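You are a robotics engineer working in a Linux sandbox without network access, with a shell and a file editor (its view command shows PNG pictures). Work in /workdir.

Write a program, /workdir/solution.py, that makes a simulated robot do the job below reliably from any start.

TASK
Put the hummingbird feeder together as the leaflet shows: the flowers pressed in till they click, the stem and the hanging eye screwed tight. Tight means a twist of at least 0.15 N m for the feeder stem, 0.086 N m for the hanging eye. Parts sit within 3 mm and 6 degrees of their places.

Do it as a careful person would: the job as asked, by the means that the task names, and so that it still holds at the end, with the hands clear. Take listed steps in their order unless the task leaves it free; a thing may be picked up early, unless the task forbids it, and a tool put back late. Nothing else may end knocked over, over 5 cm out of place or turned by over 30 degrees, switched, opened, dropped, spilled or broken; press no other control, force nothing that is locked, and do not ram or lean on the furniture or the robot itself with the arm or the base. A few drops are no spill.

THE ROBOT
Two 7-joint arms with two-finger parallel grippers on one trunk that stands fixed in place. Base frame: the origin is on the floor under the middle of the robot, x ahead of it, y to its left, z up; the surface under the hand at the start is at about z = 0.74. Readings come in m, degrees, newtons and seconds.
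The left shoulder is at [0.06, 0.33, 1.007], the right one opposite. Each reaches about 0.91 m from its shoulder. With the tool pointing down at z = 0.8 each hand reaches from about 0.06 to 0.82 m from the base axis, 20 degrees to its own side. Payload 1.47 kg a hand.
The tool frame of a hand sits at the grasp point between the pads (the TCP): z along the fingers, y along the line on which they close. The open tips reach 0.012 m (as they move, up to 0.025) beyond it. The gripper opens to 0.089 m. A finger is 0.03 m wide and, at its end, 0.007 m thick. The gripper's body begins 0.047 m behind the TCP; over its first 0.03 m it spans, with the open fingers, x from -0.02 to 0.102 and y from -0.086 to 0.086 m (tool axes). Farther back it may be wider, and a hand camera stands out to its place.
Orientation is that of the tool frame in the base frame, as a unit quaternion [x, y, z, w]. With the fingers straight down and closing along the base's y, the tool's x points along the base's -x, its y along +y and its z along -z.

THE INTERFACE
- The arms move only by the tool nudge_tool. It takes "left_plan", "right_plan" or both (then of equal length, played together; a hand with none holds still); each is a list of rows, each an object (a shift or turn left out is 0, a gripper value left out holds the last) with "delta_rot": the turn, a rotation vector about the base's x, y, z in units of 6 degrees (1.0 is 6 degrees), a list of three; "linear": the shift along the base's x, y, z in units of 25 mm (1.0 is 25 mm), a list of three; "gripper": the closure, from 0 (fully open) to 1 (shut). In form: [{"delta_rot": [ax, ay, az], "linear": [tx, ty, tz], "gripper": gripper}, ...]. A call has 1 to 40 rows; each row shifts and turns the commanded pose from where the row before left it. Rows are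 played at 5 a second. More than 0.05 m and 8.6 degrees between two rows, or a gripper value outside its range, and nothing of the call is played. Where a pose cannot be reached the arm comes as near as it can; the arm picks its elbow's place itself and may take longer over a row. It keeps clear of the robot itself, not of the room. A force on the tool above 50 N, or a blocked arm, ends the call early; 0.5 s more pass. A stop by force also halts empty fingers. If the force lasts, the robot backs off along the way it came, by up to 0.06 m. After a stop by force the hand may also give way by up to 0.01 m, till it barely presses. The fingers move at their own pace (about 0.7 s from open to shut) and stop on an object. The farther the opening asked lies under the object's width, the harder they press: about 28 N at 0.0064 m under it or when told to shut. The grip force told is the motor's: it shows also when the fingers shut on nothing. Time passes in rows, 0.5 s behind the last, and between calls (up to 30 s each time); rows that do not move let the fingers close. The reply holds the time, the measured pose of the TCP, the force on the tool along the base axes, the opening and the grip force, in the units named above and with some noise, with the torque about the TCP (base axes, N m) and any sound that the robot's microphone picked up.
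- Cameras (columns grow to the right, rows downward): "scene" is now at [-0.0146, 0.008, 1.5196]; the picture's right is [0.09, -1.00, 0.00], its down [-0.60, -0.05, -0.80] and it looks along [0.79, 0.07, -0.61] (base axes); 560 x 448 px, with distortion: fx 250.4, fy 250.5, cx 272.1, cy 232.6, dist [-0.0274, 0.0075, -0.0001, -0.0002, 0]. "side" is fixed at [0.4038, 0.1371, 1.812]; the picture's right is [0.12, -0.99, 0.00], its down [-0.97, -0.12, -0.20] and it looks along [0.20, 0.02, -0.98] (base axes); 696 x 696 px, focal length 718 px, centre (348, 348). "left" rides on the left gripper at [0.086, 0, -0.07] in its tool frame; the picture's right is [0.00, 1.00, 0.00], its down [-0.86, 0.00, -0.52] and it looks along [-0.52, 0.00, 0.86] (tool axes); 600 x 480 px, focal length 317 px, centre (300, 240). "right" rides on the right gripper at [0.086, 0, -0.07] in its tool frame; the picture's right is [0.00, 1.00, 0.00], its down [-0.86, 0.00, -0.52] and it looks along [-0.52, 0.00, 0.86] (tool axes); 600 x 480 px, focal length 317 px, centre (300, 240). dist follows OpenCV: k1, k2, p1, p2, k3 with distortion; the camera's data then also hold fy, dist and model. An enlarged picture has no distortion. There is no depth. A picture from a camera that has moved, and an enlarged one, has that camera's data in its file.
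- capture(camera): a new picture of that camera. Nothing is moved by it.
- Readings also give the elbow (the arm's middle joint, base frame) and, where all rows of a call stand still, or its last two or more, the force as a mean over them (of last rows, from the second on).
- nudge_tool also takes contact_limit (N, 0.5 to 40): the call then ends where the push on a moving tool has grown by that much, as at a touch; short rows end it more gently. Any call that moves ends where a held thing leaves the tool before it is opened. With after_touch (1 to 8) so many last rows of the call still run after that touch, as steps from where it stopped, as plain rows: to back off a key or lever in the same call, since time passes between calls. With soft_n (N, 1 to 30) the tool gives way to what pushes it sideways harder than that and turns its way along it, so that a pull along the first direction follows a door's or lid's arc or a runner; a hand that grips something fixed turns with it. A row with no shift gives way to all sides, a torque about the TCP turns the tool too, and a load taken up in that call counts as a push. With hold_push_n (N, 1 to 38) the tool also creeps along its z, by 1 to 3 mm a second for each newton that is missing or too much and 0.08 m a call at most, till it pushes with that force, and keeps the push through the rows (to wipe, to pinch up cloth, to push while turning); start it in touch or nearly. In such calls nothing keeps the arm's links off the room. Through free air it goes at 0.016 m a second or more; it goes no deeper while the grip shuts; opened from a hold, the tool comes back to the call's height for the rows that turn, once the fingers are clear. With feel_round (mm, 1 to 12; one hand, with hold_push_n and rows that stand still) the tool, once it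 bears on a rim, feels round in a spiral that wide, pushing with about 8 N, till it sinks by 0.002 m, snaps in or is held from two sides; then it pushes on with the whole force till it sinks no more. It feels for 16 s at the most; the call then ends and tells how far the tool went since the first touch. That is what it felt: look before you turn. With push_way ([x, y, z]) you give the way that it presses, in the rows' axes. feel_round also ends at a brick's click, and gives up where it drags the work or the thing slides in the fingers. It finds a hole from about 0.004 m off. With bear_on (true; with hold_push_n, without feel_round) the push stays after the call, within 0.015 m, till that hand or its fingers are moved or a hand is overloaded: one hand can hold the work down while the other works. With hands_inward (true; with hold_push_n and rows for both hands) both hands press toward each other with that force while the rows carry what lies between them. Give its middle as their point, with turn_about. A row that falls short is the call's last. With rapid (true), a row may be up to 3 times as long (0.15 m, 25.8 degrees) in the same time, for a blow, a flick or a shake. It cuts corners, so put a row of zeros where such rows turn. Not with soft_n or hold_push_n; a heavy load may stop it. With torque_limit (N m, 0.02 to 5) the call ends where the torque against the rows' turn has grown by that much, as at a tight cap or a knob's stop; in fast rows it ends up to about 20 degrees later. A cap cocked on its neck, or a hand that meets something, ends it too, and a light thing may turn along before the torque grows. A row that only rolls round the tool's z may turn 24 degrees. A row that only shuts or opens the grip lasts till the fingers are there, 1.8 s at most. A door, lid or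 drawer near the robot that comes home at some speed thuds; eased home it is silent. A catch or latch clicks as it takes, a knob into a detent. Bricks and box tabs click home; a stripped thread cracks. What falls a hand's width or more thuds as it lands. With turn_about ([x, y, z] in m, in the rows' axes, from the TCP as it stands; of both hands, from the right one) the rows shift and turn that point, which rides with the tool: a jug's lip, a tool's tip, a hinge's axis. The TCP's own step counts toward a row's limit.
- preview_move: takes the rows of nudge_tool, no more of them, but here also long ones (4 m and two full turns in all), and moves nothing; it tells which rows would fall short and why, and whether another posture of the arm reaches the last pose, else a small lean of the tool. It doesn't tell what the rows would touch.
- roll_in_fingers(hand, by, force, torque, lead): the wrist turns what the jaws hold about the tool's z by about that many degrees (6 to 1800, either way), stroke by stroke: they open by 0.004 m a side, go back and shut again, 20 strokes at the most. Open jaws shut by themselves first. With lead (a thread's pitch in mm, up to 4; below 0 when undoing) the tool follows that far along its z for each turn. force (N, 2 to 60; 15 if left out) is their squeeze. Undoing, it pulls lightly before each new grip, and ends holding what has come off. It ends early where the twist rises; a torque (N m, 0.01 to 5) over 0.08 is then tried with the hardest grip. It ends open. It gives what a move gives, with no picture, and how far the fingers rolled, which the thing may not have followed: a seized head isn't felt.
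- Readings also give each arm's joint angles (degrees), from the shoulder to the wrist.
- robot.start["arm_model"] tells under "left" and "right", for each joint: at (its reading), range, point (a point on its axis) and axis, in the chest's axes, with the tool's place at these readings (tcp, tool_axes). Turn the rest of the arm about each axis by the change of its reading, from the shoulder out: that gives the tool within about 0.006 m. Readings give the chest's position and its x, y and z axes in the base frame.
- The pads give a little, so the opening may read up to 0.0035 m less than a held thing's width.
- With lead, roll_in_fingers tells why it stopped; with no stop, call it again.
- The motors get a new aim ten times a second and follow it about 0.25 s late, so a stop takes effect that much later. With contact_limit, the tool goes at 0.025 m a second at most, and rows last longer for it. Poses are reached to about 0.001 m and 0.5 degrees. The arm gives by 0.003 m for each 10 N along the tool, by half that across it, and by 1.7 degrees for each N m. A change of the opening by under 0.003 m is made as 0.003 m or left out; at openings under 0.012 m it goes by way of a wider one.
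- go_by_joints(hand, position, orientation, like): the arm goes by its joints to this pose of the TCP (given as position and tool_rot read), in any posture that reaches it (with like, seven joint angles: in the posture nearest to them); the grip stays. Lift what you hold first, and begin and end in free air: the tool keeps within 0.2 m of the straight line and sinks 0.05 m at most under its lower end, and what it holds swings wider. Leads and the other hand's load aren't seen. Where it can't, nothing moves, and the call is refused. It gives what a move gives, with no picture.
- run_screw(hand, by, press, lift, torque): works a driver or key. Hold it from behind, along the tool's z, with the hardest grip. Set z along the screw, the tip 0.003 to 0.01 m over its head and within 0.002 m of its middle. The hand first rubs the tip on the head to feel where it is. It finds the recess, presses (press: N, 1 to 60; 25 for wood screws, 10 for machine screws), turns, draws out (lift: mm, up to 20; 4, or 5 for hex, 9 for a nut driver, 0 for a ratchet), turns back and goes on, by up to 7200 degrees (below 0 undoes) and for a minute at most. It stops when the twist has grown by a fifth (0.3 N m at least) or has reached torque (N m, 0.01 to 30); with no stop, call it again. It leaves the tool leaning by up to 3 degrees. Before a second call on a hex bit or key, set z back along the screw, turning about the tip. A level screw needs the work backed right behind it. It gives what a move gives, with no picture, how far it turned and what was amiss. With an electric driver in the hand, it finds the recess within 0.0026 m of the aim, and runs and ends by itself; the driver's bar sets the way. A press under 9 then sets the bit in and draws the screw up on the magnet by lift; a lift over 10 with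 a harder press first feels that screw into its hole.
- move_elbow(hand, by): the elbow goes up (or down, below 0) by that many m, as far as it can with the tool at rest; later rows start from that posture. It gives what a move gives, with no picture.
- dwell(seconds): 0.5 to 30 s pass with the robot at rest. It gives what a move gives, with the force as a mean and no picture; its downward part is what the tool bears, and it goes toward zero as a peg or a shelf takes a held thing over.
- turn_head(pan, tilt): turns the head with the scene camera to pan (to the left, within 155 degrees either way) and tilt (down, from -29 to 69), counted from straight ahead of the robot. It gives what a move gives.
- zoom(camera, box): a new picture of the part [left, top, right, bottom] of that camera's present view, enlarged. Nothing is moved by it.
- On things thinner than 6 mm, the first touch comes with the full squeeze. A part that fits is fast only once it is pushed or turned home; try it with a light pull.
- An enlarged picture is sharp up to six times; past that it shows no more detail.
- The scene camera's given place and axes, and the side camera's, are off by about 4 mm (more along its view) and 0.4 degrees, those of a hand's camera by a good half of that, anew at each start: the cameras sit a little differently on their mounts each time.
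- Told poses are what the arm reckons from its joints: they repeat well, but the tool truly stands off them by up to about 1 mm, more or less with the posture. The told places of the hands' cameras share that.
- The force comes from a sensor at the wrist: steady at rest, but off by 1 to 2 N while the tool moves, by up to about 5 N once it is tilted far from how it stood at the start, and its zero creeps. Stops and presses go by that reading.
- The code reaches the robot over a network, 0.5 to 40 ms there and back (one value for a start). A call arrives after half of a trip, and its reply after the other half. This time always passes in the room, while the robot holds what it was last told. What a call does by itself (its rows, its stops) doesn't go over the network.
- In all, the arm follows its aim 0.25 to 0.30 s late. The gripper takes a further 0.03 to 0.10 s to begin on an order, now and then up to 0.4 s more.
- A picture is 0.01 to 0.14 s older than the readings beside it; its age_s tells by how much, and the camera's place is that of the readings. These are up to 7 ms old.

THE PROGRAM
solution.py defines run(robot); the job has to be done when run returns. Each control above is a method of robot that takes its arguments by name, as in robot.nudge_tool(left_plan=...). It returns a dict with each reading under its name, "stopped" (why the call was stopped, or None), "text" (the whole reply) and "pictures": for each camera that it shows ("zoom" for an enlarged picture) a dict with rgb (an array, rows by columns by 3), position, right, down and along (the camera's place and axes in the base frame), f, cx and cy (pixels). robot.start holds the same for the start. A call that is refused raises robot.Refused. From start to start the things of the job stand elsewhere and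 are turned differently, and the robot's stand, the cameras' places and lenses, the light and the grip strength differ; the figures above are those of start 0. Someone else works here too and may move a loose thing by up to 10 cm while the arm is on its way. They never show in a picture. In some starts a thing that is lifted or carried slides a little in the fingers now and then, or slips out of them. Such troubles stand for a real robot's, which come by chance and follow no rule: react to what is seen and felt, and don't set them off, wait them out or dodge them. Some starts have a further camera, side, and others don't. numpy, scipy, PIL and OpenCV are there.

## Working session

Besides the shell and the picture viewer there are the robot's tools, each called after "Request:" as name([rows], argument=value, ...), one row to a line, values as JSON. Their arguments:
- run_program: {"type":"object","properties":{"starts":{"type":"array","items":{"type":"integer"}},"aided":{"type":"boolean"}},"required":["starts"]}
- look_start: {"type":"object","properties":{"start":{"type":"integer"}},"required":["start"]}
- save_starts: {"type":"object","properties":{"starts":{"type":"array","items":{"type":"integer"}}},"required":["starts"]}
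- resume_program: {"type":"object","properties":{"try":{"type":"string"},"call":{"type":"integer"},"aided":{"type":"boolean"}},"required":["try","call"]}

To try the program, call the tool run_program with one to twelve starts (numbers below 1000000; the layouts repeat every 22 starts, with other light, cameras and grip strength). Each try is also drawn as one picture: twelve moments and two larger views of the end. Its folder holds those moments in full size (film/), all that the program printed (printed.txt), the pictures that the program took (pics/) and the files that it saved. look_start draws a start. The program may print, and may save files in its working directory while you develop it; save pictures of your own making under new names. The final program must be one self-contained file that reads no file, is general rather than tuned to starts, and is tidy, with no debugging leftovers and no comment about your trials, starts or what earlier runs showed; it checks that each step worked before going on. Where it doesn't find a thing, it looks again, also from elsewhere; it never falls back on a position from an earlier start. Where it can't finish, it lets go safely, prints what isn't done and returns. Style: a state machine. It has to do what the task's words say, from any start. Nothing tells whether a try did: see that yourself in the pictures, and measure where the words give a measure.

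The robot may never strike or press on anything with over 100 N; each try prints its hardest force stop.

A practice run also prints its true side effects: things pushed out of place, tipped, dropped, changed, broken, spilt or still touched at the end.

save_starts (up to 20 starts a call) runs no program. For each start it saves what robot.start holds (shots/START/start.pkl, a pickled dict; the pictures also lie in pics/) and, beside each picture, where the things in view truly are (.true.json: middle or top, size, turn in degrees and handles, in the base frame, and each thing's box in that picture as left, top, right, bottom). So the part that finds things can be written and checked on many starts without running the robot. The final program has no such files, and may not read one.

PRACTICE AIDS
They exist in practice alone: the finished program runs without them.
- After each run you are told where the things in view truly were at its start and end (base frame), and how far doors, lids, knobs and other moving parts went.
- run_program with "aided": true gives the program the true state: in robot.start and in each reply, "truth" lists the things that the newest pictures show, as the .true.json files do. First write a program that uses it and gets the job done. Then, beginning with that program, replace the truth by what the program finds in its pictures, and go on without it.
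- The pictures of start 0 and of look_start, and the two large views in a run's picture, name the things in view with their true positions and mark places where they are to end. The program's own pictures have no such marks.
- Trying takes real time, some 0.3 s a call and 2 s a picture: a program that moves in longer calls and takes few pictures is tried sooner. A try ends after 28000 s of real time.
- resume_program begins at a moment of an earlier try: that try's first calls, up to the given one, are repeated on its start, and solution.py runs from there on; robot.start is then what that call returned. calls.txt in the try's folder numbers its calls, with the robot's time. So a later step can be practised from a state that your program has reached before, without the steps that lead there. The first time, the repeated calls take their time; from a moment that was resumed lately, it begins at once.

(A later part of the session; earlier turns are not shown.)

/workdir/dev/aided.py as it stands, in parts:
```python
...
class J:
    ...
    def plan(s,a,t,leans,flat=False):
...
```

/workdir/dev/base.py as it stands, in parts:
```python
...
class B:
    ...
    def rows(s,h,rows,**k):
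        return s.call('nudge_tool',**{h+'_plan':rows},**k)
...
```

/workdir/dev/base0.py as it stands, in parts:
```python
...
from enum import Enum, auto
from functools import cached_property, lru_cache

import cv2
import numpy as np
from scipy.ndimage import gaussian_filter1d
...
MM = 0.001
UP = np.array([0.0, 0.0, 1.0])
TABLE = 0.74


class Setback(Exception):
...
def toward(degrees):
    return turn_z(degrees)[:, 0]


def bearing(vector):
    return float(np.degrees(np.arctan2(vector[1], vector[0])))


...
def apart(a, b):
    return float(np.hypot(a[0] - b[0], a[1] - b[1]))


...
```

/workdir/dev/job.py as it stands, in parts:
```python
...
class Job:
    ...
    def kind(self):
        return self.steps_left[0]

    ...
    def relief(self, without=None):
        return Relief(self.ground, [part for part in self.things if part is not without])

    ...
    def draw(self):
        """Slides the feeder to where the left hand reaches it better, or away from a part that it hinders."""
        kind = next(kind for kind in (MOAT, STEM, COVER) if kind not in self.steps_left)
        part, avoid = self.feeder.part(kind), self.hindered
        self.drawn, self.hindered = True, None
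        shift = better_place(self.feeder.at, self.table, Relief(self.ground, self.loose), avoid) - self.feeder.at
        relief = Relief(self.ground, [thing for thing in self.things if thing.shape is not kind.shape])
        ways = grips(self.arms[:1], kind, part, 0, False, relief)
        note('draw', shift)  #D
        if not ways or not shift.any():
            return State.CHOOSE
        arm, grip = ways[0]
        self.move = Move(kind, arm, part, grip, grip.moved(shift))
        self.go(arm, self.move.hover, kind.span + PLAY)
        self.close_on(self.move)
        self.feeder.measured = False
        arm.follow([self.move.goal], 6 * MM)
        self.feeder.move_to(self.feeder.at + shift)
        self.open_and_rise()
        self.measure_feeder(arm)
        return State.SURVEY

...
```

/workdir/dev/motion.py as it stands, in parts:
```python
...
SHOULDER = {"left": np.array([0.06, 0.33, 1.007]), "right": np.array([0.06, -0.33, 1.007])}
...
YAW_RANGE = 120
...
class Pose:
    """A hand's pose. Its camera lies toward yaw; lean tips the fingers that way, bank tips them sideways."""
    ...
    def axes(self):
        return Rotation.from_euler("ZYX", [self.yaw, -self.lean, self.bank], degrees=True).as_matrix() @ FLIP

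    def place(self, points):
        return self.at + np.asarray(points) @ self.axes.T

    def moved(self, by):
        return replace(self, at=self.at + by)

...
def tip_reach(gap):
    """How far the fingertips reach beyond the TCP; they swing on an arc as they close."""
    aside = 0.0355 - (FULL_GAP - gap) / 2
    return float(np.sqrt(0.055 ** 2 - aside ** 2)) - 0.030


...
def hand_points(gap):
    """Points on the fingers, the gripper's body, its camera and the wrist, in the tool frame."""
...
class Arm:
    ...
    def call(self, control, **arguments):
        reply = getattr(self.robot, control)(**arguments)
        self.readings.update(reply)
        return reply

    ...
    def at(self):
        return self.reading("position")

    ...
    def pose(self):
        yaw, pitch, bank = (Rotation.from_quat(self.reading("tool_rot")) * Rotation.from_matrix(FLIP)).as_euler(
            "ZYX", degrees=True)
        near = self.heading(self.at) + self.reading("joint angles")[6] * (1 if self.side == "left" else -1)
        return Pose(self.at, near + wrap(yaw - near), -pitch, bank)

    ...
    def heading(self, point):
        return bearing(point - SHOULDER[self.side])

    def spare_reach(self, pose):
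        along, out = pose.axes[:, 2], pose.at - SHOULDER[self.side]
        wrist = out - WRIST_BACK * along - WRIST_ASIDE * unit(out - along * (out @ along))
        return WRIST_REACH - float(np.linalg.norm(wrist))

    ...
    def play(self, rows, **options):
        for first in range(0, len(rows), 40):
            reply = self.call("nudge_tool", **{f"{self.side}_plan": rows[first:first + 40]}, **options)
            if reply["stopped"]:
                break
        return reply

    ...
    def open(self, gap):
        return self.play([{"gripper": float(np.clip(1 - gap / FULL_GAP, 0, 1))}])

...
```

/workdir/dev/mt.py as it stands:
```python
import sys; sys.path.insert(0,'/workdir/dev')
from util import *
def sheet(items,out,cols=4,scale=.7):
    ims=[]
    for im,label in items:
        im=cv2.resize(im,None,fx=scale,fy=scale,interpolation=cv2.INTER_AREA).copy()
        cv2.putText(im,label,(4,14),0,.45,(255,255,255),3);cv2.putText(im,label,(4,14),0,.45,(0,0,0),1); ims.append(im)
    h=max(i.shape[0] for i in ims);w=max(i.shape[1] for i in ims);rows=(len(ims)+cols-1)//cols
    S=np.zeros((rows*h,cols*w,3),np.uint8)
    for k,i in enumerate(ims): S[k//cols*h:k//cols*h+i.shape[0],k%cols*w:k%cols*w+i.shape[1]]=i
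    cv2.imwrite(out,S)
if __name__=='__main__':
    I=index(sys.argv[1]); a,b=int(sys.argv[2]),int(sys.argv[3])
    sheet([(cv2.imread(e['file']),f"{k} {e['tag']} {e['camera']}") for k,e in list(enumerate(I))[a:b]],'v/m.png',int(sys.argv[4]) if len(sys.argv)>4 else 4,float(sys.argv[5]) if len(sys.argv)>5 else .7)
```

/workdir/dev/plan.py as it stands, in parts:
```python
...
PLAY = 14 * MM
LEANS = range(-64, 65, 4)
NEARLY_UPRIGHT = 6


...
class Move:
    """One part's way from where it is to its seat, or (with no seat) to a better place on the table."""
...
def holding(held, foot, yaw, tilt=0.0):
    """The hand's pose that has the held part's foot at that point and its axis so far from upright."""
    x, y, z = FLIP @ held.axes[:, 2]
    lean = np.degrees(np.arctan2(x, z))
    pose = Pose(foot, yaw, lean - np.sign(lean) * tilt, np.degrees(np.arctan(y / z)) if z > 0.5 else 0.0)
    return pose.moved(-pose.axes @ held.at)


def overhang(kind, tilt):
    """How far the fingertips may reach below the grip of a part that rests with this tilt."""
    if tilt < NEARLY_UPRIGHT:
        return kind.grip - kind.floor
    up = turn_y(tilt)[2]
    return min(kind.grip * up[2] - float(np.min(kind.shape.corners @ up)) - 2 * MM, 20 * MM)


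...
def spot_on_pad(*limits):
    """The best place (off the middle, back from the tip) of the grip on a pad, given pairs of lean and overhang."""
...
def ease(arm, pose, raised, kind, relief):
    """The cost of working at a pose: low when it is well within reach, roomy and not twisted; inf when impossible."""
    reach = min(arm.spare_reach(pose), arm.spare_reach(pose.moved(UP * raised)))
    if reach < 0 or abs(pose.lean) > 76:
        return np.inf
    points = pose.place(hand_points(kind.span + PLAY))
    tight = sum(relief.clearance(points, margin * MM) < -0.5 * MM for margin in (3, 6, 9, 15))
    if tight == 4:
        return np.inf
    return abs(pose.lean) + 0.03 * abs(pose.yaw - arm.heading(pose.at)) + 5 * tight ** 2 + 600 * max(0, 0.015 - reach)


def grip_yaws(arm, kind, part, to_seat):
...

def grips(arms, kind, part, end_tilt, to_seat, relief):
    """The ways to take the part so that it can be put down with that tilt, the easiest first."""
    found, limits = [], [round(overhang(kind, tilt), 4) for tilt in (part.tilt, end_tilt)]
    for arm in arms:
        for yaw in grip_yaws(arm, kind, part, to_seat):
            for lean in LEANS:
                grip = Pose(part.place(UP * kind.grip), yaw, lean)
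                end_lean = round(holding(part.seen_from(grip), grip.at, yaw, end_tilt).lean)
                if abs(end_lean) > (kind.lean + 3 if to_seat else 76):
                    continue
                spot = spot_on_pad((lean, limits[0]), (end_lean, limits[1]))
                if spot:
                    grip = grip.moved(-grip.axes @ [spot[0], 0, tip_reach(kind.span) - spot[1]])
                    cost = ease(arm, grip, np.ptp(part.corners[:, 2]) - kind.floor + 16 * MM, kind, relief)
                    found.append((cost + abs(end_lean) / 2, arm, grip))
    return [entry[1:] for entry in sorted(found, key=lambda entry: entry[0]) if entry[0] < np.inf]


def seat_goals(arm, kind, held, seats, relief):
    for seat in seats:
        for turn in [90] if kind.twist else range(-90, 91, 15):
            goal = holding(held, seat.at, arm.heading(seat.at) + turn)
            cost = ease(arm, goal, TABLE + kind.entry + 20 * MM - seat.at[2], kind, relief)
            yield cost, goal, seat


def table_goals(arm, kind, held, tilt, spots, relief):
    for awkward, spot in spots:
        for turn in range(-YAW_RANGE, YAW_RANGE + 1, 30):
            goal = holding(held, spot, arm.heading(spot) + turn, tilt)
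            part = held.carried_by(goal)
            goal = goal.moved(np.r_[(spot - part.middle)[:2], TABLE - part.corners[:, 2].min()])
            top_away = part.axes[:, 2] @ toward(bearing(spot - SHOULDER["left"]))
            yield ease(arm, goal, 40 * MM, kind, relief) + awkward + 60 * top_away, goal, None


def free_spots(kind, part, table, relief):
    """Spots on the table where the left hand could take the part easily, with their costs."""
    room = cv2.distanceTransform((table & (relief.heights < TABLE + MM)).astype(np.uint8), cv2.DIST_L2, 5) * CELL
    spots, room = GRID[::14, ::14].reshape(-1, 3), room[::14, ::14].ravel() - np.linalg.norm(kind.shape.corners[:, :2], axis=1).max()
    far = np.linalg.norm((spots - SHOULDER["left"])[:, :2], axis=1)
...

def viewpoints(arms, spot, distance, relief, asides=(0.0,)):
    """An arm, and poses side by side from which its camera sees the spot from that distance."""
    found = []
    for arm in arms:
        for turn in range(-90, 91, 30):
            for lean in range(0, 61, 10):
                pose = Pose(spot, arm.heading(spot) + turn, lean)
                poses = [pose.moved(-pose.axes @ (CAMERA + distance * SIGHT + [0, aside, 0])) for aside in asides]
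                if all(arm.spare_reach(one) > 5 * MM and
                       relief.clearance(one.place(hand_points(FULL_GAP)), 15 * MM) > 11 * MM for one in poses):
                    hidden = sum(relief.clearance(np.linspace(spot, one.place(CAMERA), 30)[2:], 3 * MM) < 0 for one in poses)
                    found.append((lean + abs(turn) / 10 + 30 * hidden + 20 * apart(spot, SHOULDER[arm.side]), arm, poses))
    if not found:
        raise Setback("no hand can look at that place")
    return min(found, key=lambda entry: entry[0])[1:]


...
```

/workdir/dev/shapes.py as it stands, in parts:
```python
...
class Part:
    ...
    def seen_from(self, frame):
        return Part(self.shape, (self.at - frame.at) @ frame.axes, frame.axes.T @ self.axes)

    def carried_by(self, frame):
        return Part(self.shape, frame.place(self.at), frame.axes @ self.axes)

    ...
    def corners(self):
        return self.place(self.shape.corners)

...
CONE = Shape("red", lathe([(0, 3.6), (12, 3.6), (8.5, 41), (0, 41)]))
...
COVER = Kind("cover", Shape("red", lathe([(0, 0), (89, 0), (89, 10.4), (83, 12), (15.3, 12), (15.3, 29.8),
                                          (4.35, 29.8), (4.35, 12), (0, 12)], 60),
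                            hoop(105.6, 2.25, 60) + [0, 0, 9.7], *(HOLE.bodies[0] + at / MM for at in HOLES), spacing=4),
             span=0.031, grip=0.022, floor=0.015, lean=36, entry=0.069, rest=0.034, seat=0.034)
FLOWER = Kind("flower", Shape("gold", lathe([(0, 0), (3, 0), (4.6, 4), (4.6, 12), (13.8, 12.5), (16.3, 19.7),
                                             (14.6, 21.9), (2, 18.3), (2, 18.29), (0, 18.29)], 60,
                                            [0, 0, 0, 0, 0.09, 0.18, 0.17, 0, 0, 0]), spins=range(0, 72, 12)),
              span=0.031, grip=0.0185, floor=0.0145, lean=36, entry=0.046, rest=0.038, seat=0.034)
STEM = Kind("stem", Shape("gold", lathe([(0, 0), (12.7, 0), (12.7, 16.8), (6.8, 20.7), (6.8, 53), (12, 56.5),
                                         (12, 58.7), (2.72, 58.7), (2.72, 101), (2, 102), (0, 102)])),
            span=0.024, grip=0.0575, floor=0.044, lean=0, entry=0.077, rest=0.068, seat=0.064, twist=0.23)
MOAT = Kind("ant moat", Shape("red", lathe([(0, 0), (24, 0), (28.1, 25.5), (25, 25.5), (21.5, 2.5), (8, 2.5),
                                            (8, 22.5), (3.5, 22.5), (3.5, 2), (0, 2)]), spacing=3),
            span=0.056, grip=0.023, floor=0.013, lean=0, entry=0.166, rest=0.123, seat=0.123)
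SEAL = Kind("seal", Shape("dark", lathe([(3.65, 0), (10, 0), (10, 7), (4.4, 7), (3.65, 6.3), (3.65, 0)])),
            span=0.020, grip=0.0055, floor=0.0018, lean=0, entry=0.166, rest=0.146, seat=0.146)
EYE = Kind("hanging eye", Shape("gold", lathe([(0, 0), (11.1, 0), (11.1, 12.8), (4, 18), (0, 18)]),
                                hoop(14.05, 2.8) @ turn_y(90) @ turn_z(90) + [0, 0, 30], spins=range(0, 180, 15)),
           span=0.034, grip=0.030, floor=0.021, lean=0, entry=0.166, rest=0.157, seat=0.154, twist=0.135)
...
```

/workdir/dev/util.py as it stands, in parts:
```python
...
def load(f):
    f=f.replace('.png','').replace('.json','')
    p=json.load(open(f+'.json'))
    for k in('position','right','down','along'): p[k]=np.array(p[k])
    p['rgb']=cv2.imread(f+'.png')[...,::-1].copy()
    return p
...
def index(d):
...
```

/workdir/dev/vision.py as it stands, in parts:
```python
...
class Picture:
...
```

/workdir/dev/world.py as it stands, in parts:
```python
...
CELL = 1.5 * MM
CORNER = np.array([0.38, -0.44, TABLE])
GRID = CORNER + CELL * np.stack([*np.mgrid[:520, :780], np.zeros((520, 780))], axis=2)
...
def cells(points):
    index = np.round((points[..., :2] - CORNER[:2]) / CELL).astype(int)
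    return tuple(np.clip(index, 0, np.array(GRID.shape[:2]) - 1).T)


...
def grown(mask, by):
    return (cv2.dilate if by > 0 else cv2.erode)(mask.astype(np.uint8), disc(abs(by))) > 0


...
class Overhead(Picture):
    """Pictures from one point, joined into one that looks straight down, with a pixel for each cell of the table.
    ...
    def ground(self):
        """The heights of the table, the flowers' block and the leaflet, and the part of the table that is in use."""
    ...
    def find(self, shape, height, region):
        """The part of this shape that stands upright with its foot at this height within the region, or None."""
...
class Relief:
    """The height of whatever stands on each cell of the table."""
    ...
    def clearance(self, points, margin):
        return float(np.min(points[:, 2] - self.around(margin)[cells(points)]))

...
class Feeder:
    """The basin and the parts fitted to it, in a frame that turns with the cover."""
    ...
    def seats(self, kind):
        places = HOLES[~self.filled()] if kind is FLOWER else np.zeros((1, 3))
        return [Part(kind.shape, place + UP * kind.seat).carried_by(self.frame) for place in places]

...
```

View /workdir/start0/pics/000_side.png

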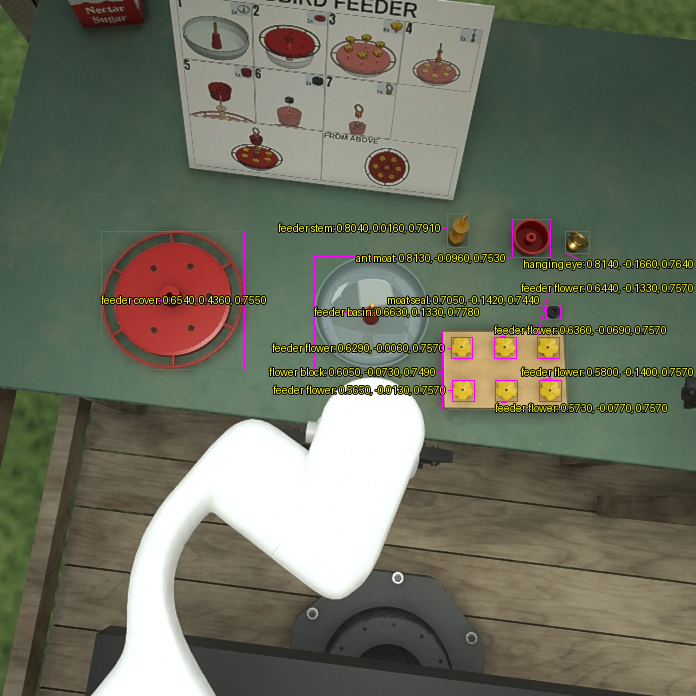

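```bash
cd /workdir; time python dev/t11.py 2>&1 | cut -c1-330; sed -n 1,200p dev/aided.py
```

```text
data/s22 0.625 cov:l0 flo:l0 flo:l0 flo:r0 flo:l0 flo:l0 NO flower ste:l24>[0.74 0.29] ste:l0 moa:r28>[0.57 0.32] moa:l0 sea:r16>[0.55 0.27] sea:l0 eye:r16>[0.55 0.27] eye:l0 5s
data/s23 0.613 cov:l0 flo:l0 flo:l0 flo:l0 flo:l0 flo:l4 NO flower ste:r24>[0.55 0.32] ste:l0 NO ant moat sea:r0>[ 0.55 -0.15] sea:l0 eye:r28>[ 0.55 -0.15] eye:l0 5s
data/s28 0.622 cov:l0 flo:l0 flo:l0 flo:l0 flo:l0 flo:l0 NO flower ste:r28>[0.55 0.32] ste:l0 NO ant moat sea:r0>[0.53 0.06] sea:l0 eye:r0>[0.53 0.06] eye:l0 5s
data/s30 0.635 cov:l0 flo:l0 flo:l0 flo:r4 flo:l4 NO flower NO flower ste:l24>[0.74 0.32] ste:l0 NO ant moat sea:r0>[0.55 0.02] sea:l0 eye:r24>[0.55 0.02] eye:l0 5s
data/s32 0.680 cov:l0 draw[-0.07  0.01] flo:l0 flo:l0 flo:l0 flo:l0 flo:r4 NO flower ste:l24>[0.74 0.36] ste:l0 NO ant moat sea:r4>[ 0.55 -0.15] sea:l0 eye:r12>[ 0.55 -0.15] eye:l0 5s
data/s33 0.654 cov:l0 flo:l0 flo:l0 flo:l0 flo:l4 NO flower NO flower ste:l36>[0.74 0.34] ste:l0 NO ant moat sea:r0>[0.55 0.06] sea:l0 eye:r32>[0.57 0.29] eye:l0 5s
data/s35 0.630 cov:l0 flo:l0 flo:l0 flo:l0 flo:r4 NO flower NO flower ste:l12>[0.74 0.34] ste:l0 moa:l20>[0.74 0.36] moa:l0 sea:r0>[0.55 0.02] sea:l0 eye:r16>[0.55 0.02] eye:l0 5s
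data/s36 0.610 cov:l0 flo:l0 flo:l0 flo:r0 NO flower NO flower NO flower ste:r24>[0.55 0.29] ste:l0 NO ant moat sea:r0>[ 0.53 -0.04] sea:l0 eye:r12>[ 0.53 -0.04] eye:l0 5s
data/s37 0.640 cov:l0 flo:l0 flo:l0 flo:l0 NO flower NO flower NO flower ste:l24>[0.74 0.34] ste:l0 moa:l16>[0.74 0.36] moa:l0 sea:r0>[0.55 0.04] sea:l0 eye:r24>[0.55 0.04] eye:l0 4s
data/s39 0.634 cov:l0 flo:l0 flo:l0 flo:l0 flo:r0 NO flower NO flower ste:l36>[0.74 0.32] ste:l0 moa:r28>[0.57 0.32] moa:l0 sea:r0>[0.55 0.02] sea:l0 NO hanging eye 5s
data/s41 0.678 cov:l0 draw[-0.07  0.02] flo:r0 flo:l0 flo:l0 flo:l0 flo:l0 NO flower NO stem moa:r48>[0.59 0.36] moa:l0 sea:r28>[0.57 0.32] sea:l0 NO hanging eye 6s
data/s43 0.669 cov:l0 draw[-0.06  0.01] flo:l0 flo:l0 flo:l0 flo:l0 flo:l0 NO flower ste:l28>[0.74 0.36] ste:l0 NO ant moat sea:r0>[0.53 0.06] sea:l0 eye:r12>[0.53 0.06] eye:l0 5s
data/a2 0.672 cov:l0 draw[-0.07  0.  ] flo:l0 flo:l0 flo:r0 NO flower NO flower NO flower ste:r20>[0.55 0.02] ste:l0 NO ant moat sea:r0>[0.55 0.02] sea:l0 eye:r12>[0.55 0.02] eye:l0 5s
data/a3 0.664 cov:l0 draw[-0.05  0.03] flo:l0 flo:l0 flo:l0 flo:l0 flo:l4 NO flower ste:l20>[0.74 0.38] ste:l0 NO ant moat sea:r4>[0.55 0.06] sea:l0 eye:r4>[ 0.55 -0.15] eye:l0 5s
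data/a4 0.661 cov:l0 draw[-0.06  0.  ] flo:r0 flo:l0 flo:l0 flo:r4 NO flower NO flower ste:l16>[0.74 0.32] ste:l0 NO ant moat sea:r0>[ 0.53 -0.12] sea:l0 eye:r12>[ 0.53 -0.12] eye:l0 5s
data/a5 0.685 cov:l0 draw[-0.08  0.  ] flo:l0 flo:l0 flo:r0 flo:l0 NO flower NO flower ste:l40>[0.74 0.29] ste:l0 moa:r32>[0.57 0.34] moa:l0 sea:r0>[ 0.53 -0.08] sea:l0 eye:r0>[ 0.53 -0.08] eye:l0 4s
data/a7 0.657 cov:l0 draw[-0.04  0.02] flo:l0 flo:l0 flo:l0 flo:l4 flo:r4 NO flower ste:l36>[0.74 0.34] ste:l0 NO ant moat sea:r0>[0.55 0.02] sea:l0 eye:r52>[0.57 0.34] eye:l0 5s
data/a9 0.658 cov:l0 draw[-0.04  0.02] flo:l0 flo:l0 flo:l0 flo:l0 flo:l4 NO flower ste:l20>[0.74 0.34] ste:l0 moa:r28>[0.55 0.34] moa:l0 sea:r0>[0.53 0.  ] sea:l0 eye:r4>[0.53 0.  ] eye:l0 4s
data/a12 0.639 cov:l0 flo:l0 flo:l0 flo:r0 flo:l0 flo:l0 NO flower ste:l4>[0.7  0.32] ste:l0 moa:r24>[0.57 0.29] moa:l0 NO seal eye:l12>[0.57 0.29] eye:l0 7s
data/a16 0.670 cov:l0 draw[-0.06  0.03] flo:l0 flo:r0 flo:r0 flo:l0 flo:l0 NO flower ste:l0 moa:l20>[0.74 0.34] moa:l0 sea:r36>[0.55 0.32] sea:l0 eye:r0>[0.53 0.04] eye:l0 4s

# kind: width, grip height, floor, radius, height
P={'cover':(30,22,15,110,30),'flower':(31,18.5,14.5,16,22),'stem':(24,57.5,44,13,102),'moat':(56,24,13,28,26),'seal':(20,5.5,1.8,10,8),'eye':(36,31,21,18,49),'basin':(20,36,28,85,77),'block':(0,0,0,0,18)}
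PARK={'left':Pose(np.array([.36,.62,.97]),30),'right':Pose(np.array([.42,-.45,.97]),0)}
class J:
    def __init__(s,robot):
        s.r=robot; s.rd=dict(robot.start); s.L=Arm(robot,s.rd,'left'); s.R=Arm(robot,s.rd,'right'); s.w={}; s.upd(robot.start)
    def upd(s,r):
        new={}
        for t in r.get('truth',[]):
            k=t['name'].split()[-1]
            if k in P: new.setdefault(k,[]).append(dict(kind=k,at=np.array(t['centre'][:2]+[t['foot_top_z'][0]]),yaw=t['yaw'],tilt=t['tilt']))
        s.seen=new
        for k in new:
            if k!='flower' or len(new[k])==6: s.w[k]=new[k]
    def cols(s,skip=None):
        c=[[.96,y,.03,.80] for y in np.arange(-.08,.35,.03)]
        for k,l in s.w.items():
            for t in l:
                if skip is not None and k==skip['kind'] and (k!='flower' or apart(t['at'],skip['at'])<.02): continue
                if k=='flower' and t['at'][2]>.78: continue
                if k=='block': c+=[[*(t['at']+turn_z(t['yaw'])@[x,y,0])[:2],.036,.758] for x in(-.064,0,.064) for y in(-.032,.032)]
                elif k=='basin': c+=[[*t['at'][:2],.085,.782],[*t['at'][:2],.01,.817]]
                elif k=='cover': c+=[[*t['at'][:2],.11,t['at'][2]+.012],[*t['at'][:2],.015,t['at'][2]+.03]]
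                else: c.append([*t['at'][:2],P[k][3]*MM,t['at'][2]+P[k][4]*MM])
        return np.array(c)
    def zoom(s,cam,pic,X,size):
        d=X-pic['position'];z=d@pic['along'];u=pic['cx']+pic['f']*(d@pic['right'])/z;v=pic['cy']+pic['f']*(d@pic['down'])/z
        H,W=pic['rgb'].shape[:2]; hh=min(max(size*pic['f']/z/2,H/12),H/2); hw=hh*W/H
        u=np.clip(u,hw,W-hw);v=np.clip(v,hh,H-hh)
        r=s.r.zoom(camera=cam,box=[int(round(x)) for x in (u-hw,v-hh,u+hw,v+hh)]); s.upd(r)
    def shot(s,a,X,size,tag):
        Logged.tag=tag; A=a.axes; p=dict(s.r.start['pictures'][a.side])
        p.update(position=a.at+A@[.086,0,-.07],right=A[:,1],down=A@[-.856,0,-.517],along=A@[-.517,0,.856])
        s.zoom(a.side,p,X,size); Logged.tag=None
    def travel(s,a,goal,skip=None,load=None):
        pts=hand_points(a.gap)
        if load is not None: pts=np.vstack([pts,load])
        st=a.pose; c=s.cols(skip)
        for z in np.arange(min(st.at[2],goal.at[2]),1.1,.01):
            ends=[q.moved(UP*max(0,z-q.at[2])) for q in(st,goal)]
            for q in ends:
                while reach_left(a.side,q)<-.002: q.at=q.at-.002*turn_z(a.heading(q.at))[:,0]
            Ws=[q.at+pts@q.axes.T for q in [ends[0]]+between(*ends,24)]
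            if all(max(intrusion(W,c,.010),TABLE-W[:,2].min())<-.010 for W in Ws): break
        a.follow(ends+[goal],.035 if load is None else .02)
    def survey(s):
        for a in (s.L,s.R):
            if np.linalg.norm(a.at-PARK[a.side].at)>.01: s.travel(a,PARK[a.side])
        s.r.turn_head(pan=8,tilt=48); Logged.tag='survey'
        r=s.r.capture(camera='scene');p=r['pictures']['scene']
        s.zoom('scene',p,np.array([.7,-.08,.74]),.5);s.zoom('scene',p,np.array([.7,.35,.74]),.5); s.upd(r); Logged.tag=None
    def grip_pose(s,t,yaw,lean,width=None):
        w,gz,fz=np.array(P[t['kind']][:3])*MM
        if width: w=width
        H=gz-fz; th=np.radians(max(abs(lean),.01)); sg=1 if lean>=0 else -1
        lo=-H*np.tan(th); hi=min(H/np.tan(th),PAD_WIDTH/np.cos(th)+lo)
        q=Pose(np.zeros(3),yaw,lean)
        q.at=t['at']+UP*fz-sg*turn_z(yaw)[:,0]*(lo+hi)/2-q.axes@[-sg*PAD_WIDTH/2,0,tip_reach(w)]
        return q
    def plan(s,a,t,leans,flat=False):
        best=None;c=s.cols(t);hd=a.heading(t['at']);gap=(P[t['kind']][0]+14)*MM;pts=hand_points(gap)
        yaws=hd+np.arange(-120,121,10)
        if flat: yaws=[hd+wrap(t['yaw']-hd+k) for k in(0,180) if abs(wrap(t['yaw']-hd+k))<=120]
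        for lean in leans:
            for yaw in yaws:
                q=s.grip_pose(t,yaw,lean); rl=min(reach_left(a.side,q),reach_left(a.side,q.moved(UP*.06)))
                if rl<0: continue
                W=q.at+pts@q.axes.T
                ok=[m for m in(.003,.008,.016) if intrusion(W,c,m)<0]
                if not ok: continue
                cost=abs(lean)+.03*abs(yaw-hd)+(3-len(ok))*8+max(0,.015-rl)*500
                if t['kind']=='eye' and not flat: cost+=abs(wrap(yaw-t['yaw'],90))
                if best is None or cost<best[0]: best=(cost,q)
    def near(s,t):
        l=s.seen.get(t['kind'])
        if not l: raise Setback('not seen')
        return min(l,key=lambda u:np.linalg.norm(u['at']-t['at']))
    def pick(s,a,t,q):
        k=t['kind']; h=P[k][4]*MM; size=max(2.6*P[k][3]*MM,h*1.2,.06)
        a.open((P[k][0]+14)*MM)
        s.travel(a,q.moved(UP*(h-P[k][2]*MM+.02)))
        s.shot(a,t['at']+UP*h/2,size,'pre '+k); u=s.near(t)
        if np.linalg.norm(u['at']-t['at'])>.003: print('MOVED',k,t['at'],u['at'],s.r.n); raise Setback('moved')
        a.follow([q.moved(UP*.004)],.015); a.settle(q.at+UP*.004)
        r=a.shift(q.at-a.at,.002,1,contact_limit=4)
        a.open(0); print(k,a.side,'grip',round(q.yaw),q.lean,a.gap,a.reading('contact_force'),r['stopped'],a.reading('joint angles'))
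        s.shot(a,t['at']+UP*h/2,size,'gripped '+k); u=s.near(t)
        if a.gap<.003: print('EMPTY',t,u); raise Setback('empty')
        off=a.axes.T@(u['at']-a.at); ang=np.arange(24)*np.pi/12
        load=off+(np.c_[np.cos(ang),np.sin(ang),0*ang]*P[k][3]*MM)@a.axes
        return off,load,size
    def held(s,a,t,off,size):
        k=t['kind'];e=a.at+a.axes@off
        s.shot(a,e+UP*P[k][4]*MM/2,size,'held '+k); u=s.near(dict(t,at=e)); o=a.axes.T@(u['at']-a.at)
        if np.linalg.norm(o-off)>.0018 or u['tilt']>1: print('SLID',k,np.round((o-off)/MM,1),u['tilt'],a.gap,s.r.n); return o
        return off
    def relay(s,t):
        opts=[(q.lean,a.side,a,q) for a in(s.L,s.R) for q in [s.plan(a,t,range(0,61,4))] if q]
        if not opts: raise Setback('no grip')
        _,_,a,q=min(opts); o=s.L if a is s.R else s.R
        if np.linalg.norm(o.at-PARK[o.side].at)>.01: s.travel(o,PARK[o.side])
        c=s.cols(t);best=None
        for x in np.arange(.53,.75,.01):
            for y in np.arange(-.2,.3,.01):
                p=np.array([x,y,TABLE]); free=np.min(np.hypot(c[:,0]-x,c[:,1]-y)-c[:,2])-P[t['kind']][3]*MM
                if free<.012 or apart(p,SHOULDER['left'])>.685: continue
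                g=s.grip_pose(dict(t,at=p),a.heading(p),q.lean)
                if reach_left(a.side,g)<0.003 or intrusion(g.at+hand_points((P[t['kind']][0]+14)*MM)@g.axes.T,c,.006)>0: continue
                cost=apart(p,t['at'])-5*min(free,.04)
                if best is None or cost<best[0]: best=(cost,g,p)
        if best is None: raise Setback('no spot')
        off,load,size=s.pick(a,t,q); g=best[1]
        s.travel(a,g.moved(UP*.012),t,load); s.held(a,t,off,size)
        r=a.shift(-UP*.02,.002,contact_limit=2.5); print('  staged',best[2],np.round((a.at-g.at)/MM,1),a.reading('joint angles'))
        a.open((P[t['kind']][0]+14)*MM); a.shift(UP*(P[t['kind']][4]-P[t['kind']][2]+20)*MM)
        s.shot(a,best[2],size,'staged '+t['kind'])
        if a is s.R: s.travel(a,PARK['right'])
    def screw(s,a,tight,axis):
        total=0; z=a.at[2]; g=a.gap; hd=a.heading(a.at); done=False
        for i in range(14):
            y0=a.pose.yaw
            a.play([a.row()]*3,hold_push_n=3)
            r=a.roll(hd-90-y0,15,hold_push_n=3,torque_limit=.065)
            print('  stroke',round(total+y0-a.pose.yaw),a.at,a.reading('contact_force'),a.reading('torque'),bool(r['stopped']))
            if r['stopped'] and total+y0-a.pose.yaw>500:
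                a.play([a.row(-.002/8*turn_z(hd)[:,0])]*8,hold_push_n=16); tq=[]
                for i in range(14):
                    a.roll(-3); tq.append(float(a.reading('torque')[2]))
                    if tq[-1]>=tight: done=True; break
                print('  twist',tq,a.reading('contact_force'),'call',s.r.n)
                a.shift(UP*.005)
            total+=y0-a.pose.yaw
            a.open(g+.014 if g>.015 or done else .048)
            if done: break
            a.roll(180); a.settle(np.r_[axis[:2],z-total/360*.0015]); a.open(0)
        a.shift(UP*.05-.005*turn_z(hd)[:,0])
    def fit(s,k,n):
        a=s.L
        if k=='flower':
            t=min([f for f in s.w[k] if f['at'][2]<.76],key=lambda f:apart(f['at'],SHOULDER['left'])+f['tilt'],default=None)
            if t is None: return
        else: t=s.w[k][0]
        if t['tilt']>10:
            print('TIPPED',t)
            if k=='flower': s.w[k].remove(t)
            return
        q=s.plan(a,t,range(0,37,3) if k in('flower','cover') else [0],k=='eye')
        if q is None:
            s.relay(t); t=s.w[k][0]; q=s.plan(a,t,[0],k=='eye')
            if q is None: raise Setback('no grip after relay')
        off,load,size=s.pick(a,t,q)
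        def seat():
            b=s.w['basin'][0]['at']; c=s.w['cover'][0]
            if k=='flower': return c['at']+turn_z(c['yaw']+60*n)@[.056,0,0]
            return np.r_[b[:2],{'cover':.774,'stem':.808,'moat':.863,'seal':.885,'eye':.897}[k]]
        entry={'cover':.035,'flower':.012,'stem':.009,'moat':.043,'seal':.021,'eye':.009}[k]
        p=seat(); g=Pose(p,a.heading(p)+(90 if k in('stem','eye') else np.clip(q.yaw-a.heading(p),-60,60)),q.lean); g.at=p-g.axes@off
        s.travel(a,g.moved(UP*(entry+.014)),t,load)
        s.shot(a,s.w['basin'][0]['at']+UP*.05,.4,'over '+k)
        if np.linalg.norm(seat()-p)>.003: print('TARGET MOVED',p,seat())
        p=seat(); off=s.held(a,t,off,size); g.at=p-g.axes@off
        a.follow([g.moved(UP*(entry+.014)),g.moved(UP*(entry+.003))],.01); a.settle(g.at+UP*(entry+.003))
        r=a.shift(-UP*(entry+.012),.003,contact_limit=3); print('  down',np.round((a.at-g.at)/MM,1),(r['stopped'] or '')[30:70],a.reading('contact_force'),'call',s.r.n)
        if k=='flower':
            if 'heard' not in r:
                r=a.play([a.row(-.0025/8*turn_z(a.heading(p))[:,0])]*8,hold_push_n=20); print('  press',np.round((a.at-g.at)/MM,1),r.get('heard'),a.reading('contact_force'))
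                a.shift(UP*.008)
        if k in('stem','eye'): s.screw(a,.24 if k=='stem' else .15,g.at)
        else:
            a.open(a.gap+.007); a.shift(UP*.04)
        s.shot(a,s.w['basin'][0]['at']+UP*.05,.4,'after '+k); print('  ->',s.near(dict(t,at=p)),np.round(p,4))
        if k!='flower' or n==5: s.shot(a,np.r_[s.w['basin'][0]['at'][:2],.81 if k in('cover','flower') else .89],.07,'afterzoom '+k)
        if k=='flower': s.w[k]=[f for f in s.w[k] if apart(f['at'],t['at'])>.02 and f['at'][2]<.78]
    def go(s):
        s.survey()
        for a in(s.R,s.L):
            b=s.w['block'][0]['at']; hd=a.heading(b); u=turn_z(hd)[:,0]
            c=b-u*max(0,apart(b,SHOULDER[a.side])-.68)
            for dy,lean,z,back in((-100,0,.13,0),(0,30,.12,.05),(0,0,.17,0),(100,0,.13,0)):
                s.travel(a,Pose(c+UP*z-u*back,hd+dy,lean)); a.play([a.row()]); Logged.tag='calib'; s.upd(s.r.capture(camera=a.side)); Logged.tag=None
            if a is s.R: s.travel(a,PARK['right'])
        for k,n in [('cover',0)]+[('flower',i) for i in range(6)]+[(k,0) for k in('stem','moat','seal','eye')]:
            for attempt in range(3):
                try: s.fit(k,n); break
                except Setback as e:
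                    print('SETBACK',k,e,'call',s.r.n,s.rd.get('heard'))
                    for a in(s.L,s.R):
                        if a.at[2]<.96: a.open(min(a.gap+.02,.08)); a.shift(UP*.05); s.shot(a,a.at-UP*.1,.5,'setback')
                    s.survey(); print([(t['at'].tolist(),t['tilt']) for t in s.w[k]])
            else: return
def run(robot):
    r=Logged(robot)
    try: J(r).go()
    except StopIteration: pass
    finally: r.save()
    print(' '*2500)
real	1m37.719s
user	1m34.809s
sys	0m0.651s
```

```bash
cd /workdir; cat > dev/t12.py <<'E'
from dv import *
import time
class FakeArm(Arm):
    def __init__(s,side): s.side=side
    def can_follow(s,poses): return True
arms=[FakeArm('left'),FakeArm('right')]
d='data/s36'
I=index(d)
V=Overhead([Picture(load(e['file'])) for e in I[1:3]]); ground,table=V.ground()
fd=Feeder(V.find(CONE,TABLE,table).at); loose=[]
for k in (COVER,MOAT,*[FLOWER]*6,STEM,EYE,SEAL): loose.append(V.find(k.shape,TABLE+.006*(k is FLOWER),table))
print(fd.at,[p.at for p in loose])
loose.pop(0); fd.fitted.append(fd.seats(COVER)[0].seen_from(fd.frame))
fl=sorted((p for p in loose if p.shape is FLOWER.shape),key=lambda p:apart(p.at,SHOULDER['left']))
part=fl[-1]; loose.remove(part); R=Relief(ground,loose+fd.parts)
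for arm in arms:
  for lean in (0,4,8,12,16,24):
    yaw=arm.heading(part.at); kind=FLOWER
    grip=Pose(part.place(UP*kind.grip),yaw,lean)
    el=round(holding(part.seen_from(grip), grip.at, yaw, 0).lean)
    spot=spot_on_pad((lean,.004),(el,.004))
    if spot is None: print(arm.side,lean,el,None); continue
    grip = grip.moved(-grip.axes @ [spot[0], 0, tip_reach(kind.span) - spot[1]])
    pts=grip.place(hand_points(kind.span+PLAY))
    print(arm.side,lean,el,np.array(spot)/MM,arm.spare_reach(grip),pts[:,2].min(),[round(R.clearance(pts,m*MM)/MM,1) for m in (3,6,9,15)])
E
python dev/t12.py
```

```text
[0.64 0.14 0.74] [array([0.65, 0.41, 0.74]), array([ 0.8 , -0.09,  0.74]), array([ 0.57, -0.17,  0.75]), array([ 0.63, -0.18,  0.75]), array([ 0.59, -0.1 ,  0.75]), array([ 0.61, -0.04,  0.75]), array([ 0.66, -0.06,  0.75]), array([ 0.65, -0.12,  0.75]), array([ 0.8 , -0.  ,  0.74]), array([ 0.81, -0.18,  0.74]), array([ 0.75, -0.2 ,  0.74])]
left 0 0 [0. 4.] -0.04837396741064559 0.7618038239145932 [3.8, 3.8, 3.8, -3.6]
left 4 4 [-1.  3.] -0.030666986440741284 0.7618313650818701 [3.8, 3.8, 3.8, -3.6]
left 8 8 [-0.5  2. ] -0.01177958026024073 0.7617925890884792 [3.8, 3.8, 3.8, -3.6]
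left 12 12 [-4.    1.75] 0.002582593460306204 0.7617765453335592 [3.8, 3.8, 3.8, -1.2]
left 16 16 [-7.5  2. ] 0.016238819800928894 0.7617635124268427 [3.8, 3.8, 3.8, -1.3]
left 24 24 [-10.5    2.25] 0.045032158980923054 0.7618053102412055 [3.8, 3.8, 3.8, 0.8]
right 0 0 [0. 4.] 0.13017481635882389 0.7618038239145932 [3.8, 3.8, 3.8, -6.1]
right 4 4 [-1.  3.] 0.14793115440647114 0.7618313650818701 [3.8, 3.8, 3.8, -4.0]
right 8 8 [-0.5  2. ] 0.16687215998385851 0.7617925890884792 [3.8, 3.8, 3.8, -1.9]
right 12 12 [-4.    1.75] 0.18127760071481247 0.7617765453335592 [3.8, 3.8, 3.8, 0.1]
right 16 16 [-7.5  2. ] 0.19494499934203907 0.7617635124268427 [3.8, 3.8, 3.8, 2.1]
right 24 24 [-10.5    2.25] 0.22355018417372524 0.7618053102412055 [3.8, 3.8, 3.8, 3.1]
```

```bash
cd /workdir; python - <<'E'
s=open('dev/plan.py').read()
a=s.index('def grips('); b=s.index('def viewpoints(')
new='''def grips(arms, kind, part, end_tilt, to_seat, relief):
    """The ways (cost, arm, pose) to take the part so that it can be put down with that tilt, the easiest first."""
    found, limits = {}, [round(overhang(kind, tilt), 4) for tilt in (part.tilt, end_tilt)]
    raised = np.ptp(part.corners[:, 2]) - kind.floor + 16 * MM
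    for arm in arms:
        for yaw, lean in product(grip_yaws(arm, kind, part, to_seat), LEANS):
            grip = Pose(part.place(UP * kind.grip), yaw, lean)
            end_lean = round(holding(part.seen_from(grip), grip.at, yaw, end_tilt).lean)
            spot = spot_on_pad((lean, limits[0]), (end_lean, limits[1]))
            if spot and abs(end_lean) <= (kind.lean + 3 if to_seat else MOST_LEAN):
                grip = grip.moved(-grip.axes @ [spot[0], 0, tip_reach(kind.span) - spot[1]])
                cost = ease(arm, grip, raised, kind, relief) + abs(end_lean) / 2
                if cost < found.get((arm, lean, end_lean), [np.inf])[0]:
                    found[arm, lean, end_lean] = cost, arm, grip
    return sorted(found.values(), key=first)


def seat_goals(arm, kind, held, seats, relief):
    for seat in seats:
        for turn in [90] if kind.twist else range(-90, 91, 15):
            goal = holding(held, seat.at, arm.heading(seat.at) + turn)
            yield ease(arm, goal, TABLE + kind.entry + 20 * MM - seat.at[2], kind, relief), goal, seat


def table_goals(arm, kind, held, tilt, spots, relief):
    lean = abs(holding(held, CORNER, 0, tilt).lean)
    in_reach = (entry for entry in spots if arm.spare_reach(Pose(entry[1] + UP * 0.06, arm.heading(entry[1]), lean)) > 0)
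    for awkward, spot in islice(in_reach, 16):
        for turn in range(-YAW_RANGE, YAW_RANGE + 1, 30):
            goal = holding(held, spot, arm.heading(spot) + turn, tilt)
            part = held.carried_by(goal)
            goal = goal.moved(np.r_[(spot - part.middle)[:2], TABLE - part.corners[:, 2].min()])
            top_away = part.axes[:, 2] @ toward(bearing(spot - SHOULDER["left"]))
            yield ease(arm, goal, 40 * MM, kind, relief) + awkward + 60 * top_away, goal, None


def free_spots(kind, part, table, relief):
    """Spots on the table where the left hand could take the part easily, with their costs, the best first."""
    free = (table & (relief.heights < TABLE + MM)).astype(np.uint8)
    room = cv2.distanceTransform(free, cv2.DIST_L2, 5)[::10, ::10].ravel() * CELL
    room -= np.linalg.norm(kind.shape.corners[:, :2], axis=1).max()
    spots = GRID[::10, ::10].reshape(-1, 3)
    far = np.linalg.norm((spots - SHOULDER["left"])[:, :2], axis=1)
    costs = 100 * np.linalg.norm(spots - part.at, axis=1) - 600 * np.minimum(room, 0.05)
    good = grown(table, -45 * MM)[cells(spots)] & (room > 12 * MM) & (far < (0.685 if part.tilt < NEARLY_UPRIGHT else 0.62))
    return sorted(zip(costs[good], spots[good]), key=first)


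def plan_move(arms, kind, part, relief, seats=(), table=None):
    """Plans the part's move to one of the seats or, given the table, to a better place on it. None if there is no way."""
    def moves(tilt):
        for effort, arm, grip in grips(arms, kind, part, tilt, bool(seats), relief):
            held = part.seen_from(grip)
            goals = seat_goals(arm, kind, held, seats, relief) if seats else table_goals(arm, kind, held, tilt, spots, relief)
            cost, goal, seat = min(goals, key=first, default=(np.inf, None, None))
            if cost < np.inf:
                yield effort + cost, Move(kind, arm, part, grip, goal, seat)

    spots = None if seats else free_spots(kind, part, table, relief)
    tilts = [0] if seats else (49, 70, 90) if kind is FLOWER else (0, 90)
    for tilt in (tilt for tilt in tilts if tilt < part.tilt + 25):
        for _, move in sorted(islice(moves(tilt), 10), key=first):
            if move.arm.can_follow([move.hover, move.grip, move.hover, move.goal.moved(UP * 20 * MM), move.goal]):
                return move
    return None


'''
s=s[:a]+new+s[b:]
s=s.replace("abs(pose.lean) > 76","abs(pose.lean) > MOST_LEAN").replace("NEARLY_UPRIGHT = 6\n","MOST_LEAN = 76\nNEARLY_UPRIGHT = 6\n")
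s=s.replace("min(found, key=lambda entry: entry[0])[1:]","min(found, key=first)[1:]")
open('dev/plan.py','w').write(s)
s=open('dev/base0.py').read()
s=s.replace("from functools import cached_property, lru_cache\n","from functools import cached_property, lru_cache\nfrom itertools import islice, product\nfrom operator import itemgetter\n")
s=s.replace("TABLE = 0.74\n","TABLE = 0.74\nfirst = itemgetter(0)\n")
open('dev/base0.py','w').write(s)
s=open('dev/motion.py').read()
s=s.replace("""for first in range(0, len(rows), 40):
            reply = self.call("nudge_tool", **{f"{self.side}_plan": rows[first:first + 40]}, **options)""","""for start in range(0, len(rows), 40):
            reply = self.call("nudge_tool", **{f"{self.side}_plan": rows[start:start + 40]}, **options)""")
open('dev/motion.py','w').write(s)
s=open('dev/shapes.py').read()
s=s.replace("span=0.056, grip=0.023, floor=0.013, lean=0,","span=0.056, grip=0.023, floor=0.013, lean=44,")
open('dev/shapes.py','w').write(s)
s=open('dev/job.py').read()
s=s.replace("arm, grip = ways[0]","_, arm, grip = ways[0]")
open('dev/job.py','w').write(s)
E
time python dev/t11.py 2>&1 | cut -c1-330
```

```text
data/s22 0.625 cov:l0 flo:l0 flo:l0 flo:l0 flo:l0 flo:l0 flo:l8 ste:l20>[0.74 0.28] ste:l0 moa:r16 sea:r0>[0.53 0.05] sea:l0 eye:r16>[0.55 0.26] eye:l0 4s
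data/s23 0.613 cov:l0 flo:l0 flo:l0 flo:l0 flo:l0 flo:l0 flo:l16 ste:r24>[ 0.53 -0.02] ste:l0 moa:r20 sea:r0>[ 0.53 -0.11] sea:l0 eye:r24>[ 0.53 -0.11] eye:l0 4s
data/s28 0.622 cov:l0 flo:l0 flo:l0 flo:l0 flo:l0 flo:l0 flo:l8 ste:l28>[0.74 0.31] ste:l0 moa:r20 sea:r0>[0.53 0.05] sea:l0 eye:r0>[0.53 0.05] eye:l0 4s
data/s30 0.635 cov:l0 flo:l0 flo:l0 flo:l4 flo:l4 flo:r8 flo:l16 ste:l24>[0.74 0.29] ste:l0 moa:r20 sea:r0>[0.55 0.03] sea:l0 eye:r24>[0.55 0.03] eye:l0 4s
data/s32 0.680 cov:l0 draw[-0.07  0.01] flo:l0 flo:l0 flo:l0 flo:l0 flo:l4 flo:r8 ste:l24>[0.74 0.33] ste:l0 moa:r24 sea:r0>[ 0.55 -0.14] sea:l0 eye:r8>[ 0.55 -0.14] eye:l0 4s
data/s33 0.654 cov:l0 flo:l0 flo:l0 flo:l0 flo:l4 flo:l12 flo:l16 ste:l36>[0.55 0.05] ste:l0 moa:r24 sea:r0>[0.55 0.05] sea:l0 eye:r32>[0.55 0.05] eye:l0 4s
data/s35 0.630 cov:l0 flo:l0 flo:l0 flo:l0 flo:l4 flo:r12 flo:l16 ste:l12>[0.55 0.04] ste:l0 moa:l20 sea:r0>[0.55 0.01] sea:l0 eye:r16>[0.55 0.01] eye:l0 4s
data/s36 0.610 cov:l0 flo:l0 flo:l0 flo:r0 flo:l4 flo:l8 flo:l16 ste:l24>[0.74 0.28] ste:l0 moa:r16 sea:r0>[ 0.53 -0.03] sea:l0 eye:r12>[ 0.53 -0.03] eye:l0 4s
data/s37 0.640 cov:l0 flo:l0 flo:l0 flo:l0 flo:l4 flo:l8 flo:r12 ste:l24>[0.74 0.33] ste:l0 moa:l16 sea:r0>[0.56 0.04] sea:l0 eye:r24>[0.56 0.04] eye:l0 4s
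data/s39 0.634 cov:l0 flo:l0 flo:l0 flo:l0 flo:r0 flo:l8 flo:r16 ste:l36>[0.74 0.29] ste:l0 moa:r16 sea:r0>[0.55 0.01] sea:l0 NO hanging eye 3s
data/s41 0.678 cov:l0 draw[-0.07  0.02] flo:l0 flo:l0 flo:l0 flo:l0 flo:l-4 flo:l8 ste:r4>[0.67 0.01] ste:l0 moa:r28 sea:r28>[0.55 0.04] sea:l0 eye:r0>[0.55 0.04] eye:r0>[0.55 0.04] eye:r0>[0.55 0.04] 5s
data/s43 0.669 cov:l0 draw[-0.06  0.01] flo:l0 flo:l0 flo:l0 flo:l0 flo:l4 flo:l8 ste:l28>[0.68 0.04] ste:l0 moa:l12 sea:r0>[0.53 0.07] sea:l0 eye:r8>[0.53 0.07] eye:l0 4s
data/a2 0.672 cov:l0 draw[-0.07  0.  ] flo:l0 flo:l0 flo:l0 flo:r0 flo:l12 flo:r20 ste:r20>[0.55 0.03] ste:l0 moa:r16 sea:r0>[ 0.53 -0.15] sea:l0 eye:r12>[ 0.53 -0.15] eye:l0 4s
data/a3 0.664 cov:l0 draw[-0.05  0.03] flo:l0 flo:l0 flo:l0 flo:l0 flo:l4 flo:l8 ste:l20>[0.55 0.07] ste:l0 moa:r24 sea:r4>[ 0.55 -0.14] sea:l0 eye:r0>[ 0.55 -0.14] eye:l0 4s
data/a4 0.661 cov:l0 draw[-0.06  0.  ] flo:l0 flo:l0 flo:l0 flo:r0 flo:l-8 flo:l16 ste:l16>[0.74 0.29] ste:l0 moa:r16 sea:r0>[ 0.53 -0.15] sea:l0 eye:r12>[ 0.53 -0.15] eye:l0 4s
data/a5 0.685 cov:l0 draw[-0.08  0.  ] flo:l0 flo:l0 flo:r0 flo:l0 flo:l8 flo:l16 ste:l40>[0.74 0.28] ste:l0 moa:r28 sea:r0>[ 0.53 -0.05] sea:l0 eye:r0>[ 0.53 -0.05] eye:l0 4s
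data/a7 0.657 cov:l0 draw[-0.04  0.02] flo:l0 flo:l0 flo:l0 flo:l4 flo:l8 flo:r4 ste:l36>[0.74 0.31] ste:l0 moa:r20 sea:r0>[0.55 0.03] sea:l0 eye:r52>[0.55 0.03] eye:l0 4s
data/a9 0.658 cov:l0 draw[-0.04  0.02] flo:l0 flo:l0 flo:l0 flo:l0 flo:l4 flo:l8 ste:l20>[0.53 0.04] ste:l0 moa:r20 sea:r0>[0.53 0.01] sea:l0 eye:r4>[0.53 0.01] eye:l0 5s
data/a12 0.639 cov:l0 flo:l0 flo:l0 flo:l0 flo:l0 flo:l0 flo:l8 ste:r0>[0.53 0.05] ste:l0 moa:r20 sea:r0>[0.53 0.05] sea:l0 eye:r0>[0.53 0.05] eye:l0 5s
data/a16 0.670 cov:l0 draw[-0.06  0.03] flo:l0 flo:l0 flo:l0 flo:l0 flo:l0 flo:l8 ste:l0 moa:r16 sea:r36>[0.67 0.01] sea:l0 eye:r0>[0.53 0.04] eye:l0 4s
real	1m25.083s
user	1m24.992s
sys	0m0.371s
```

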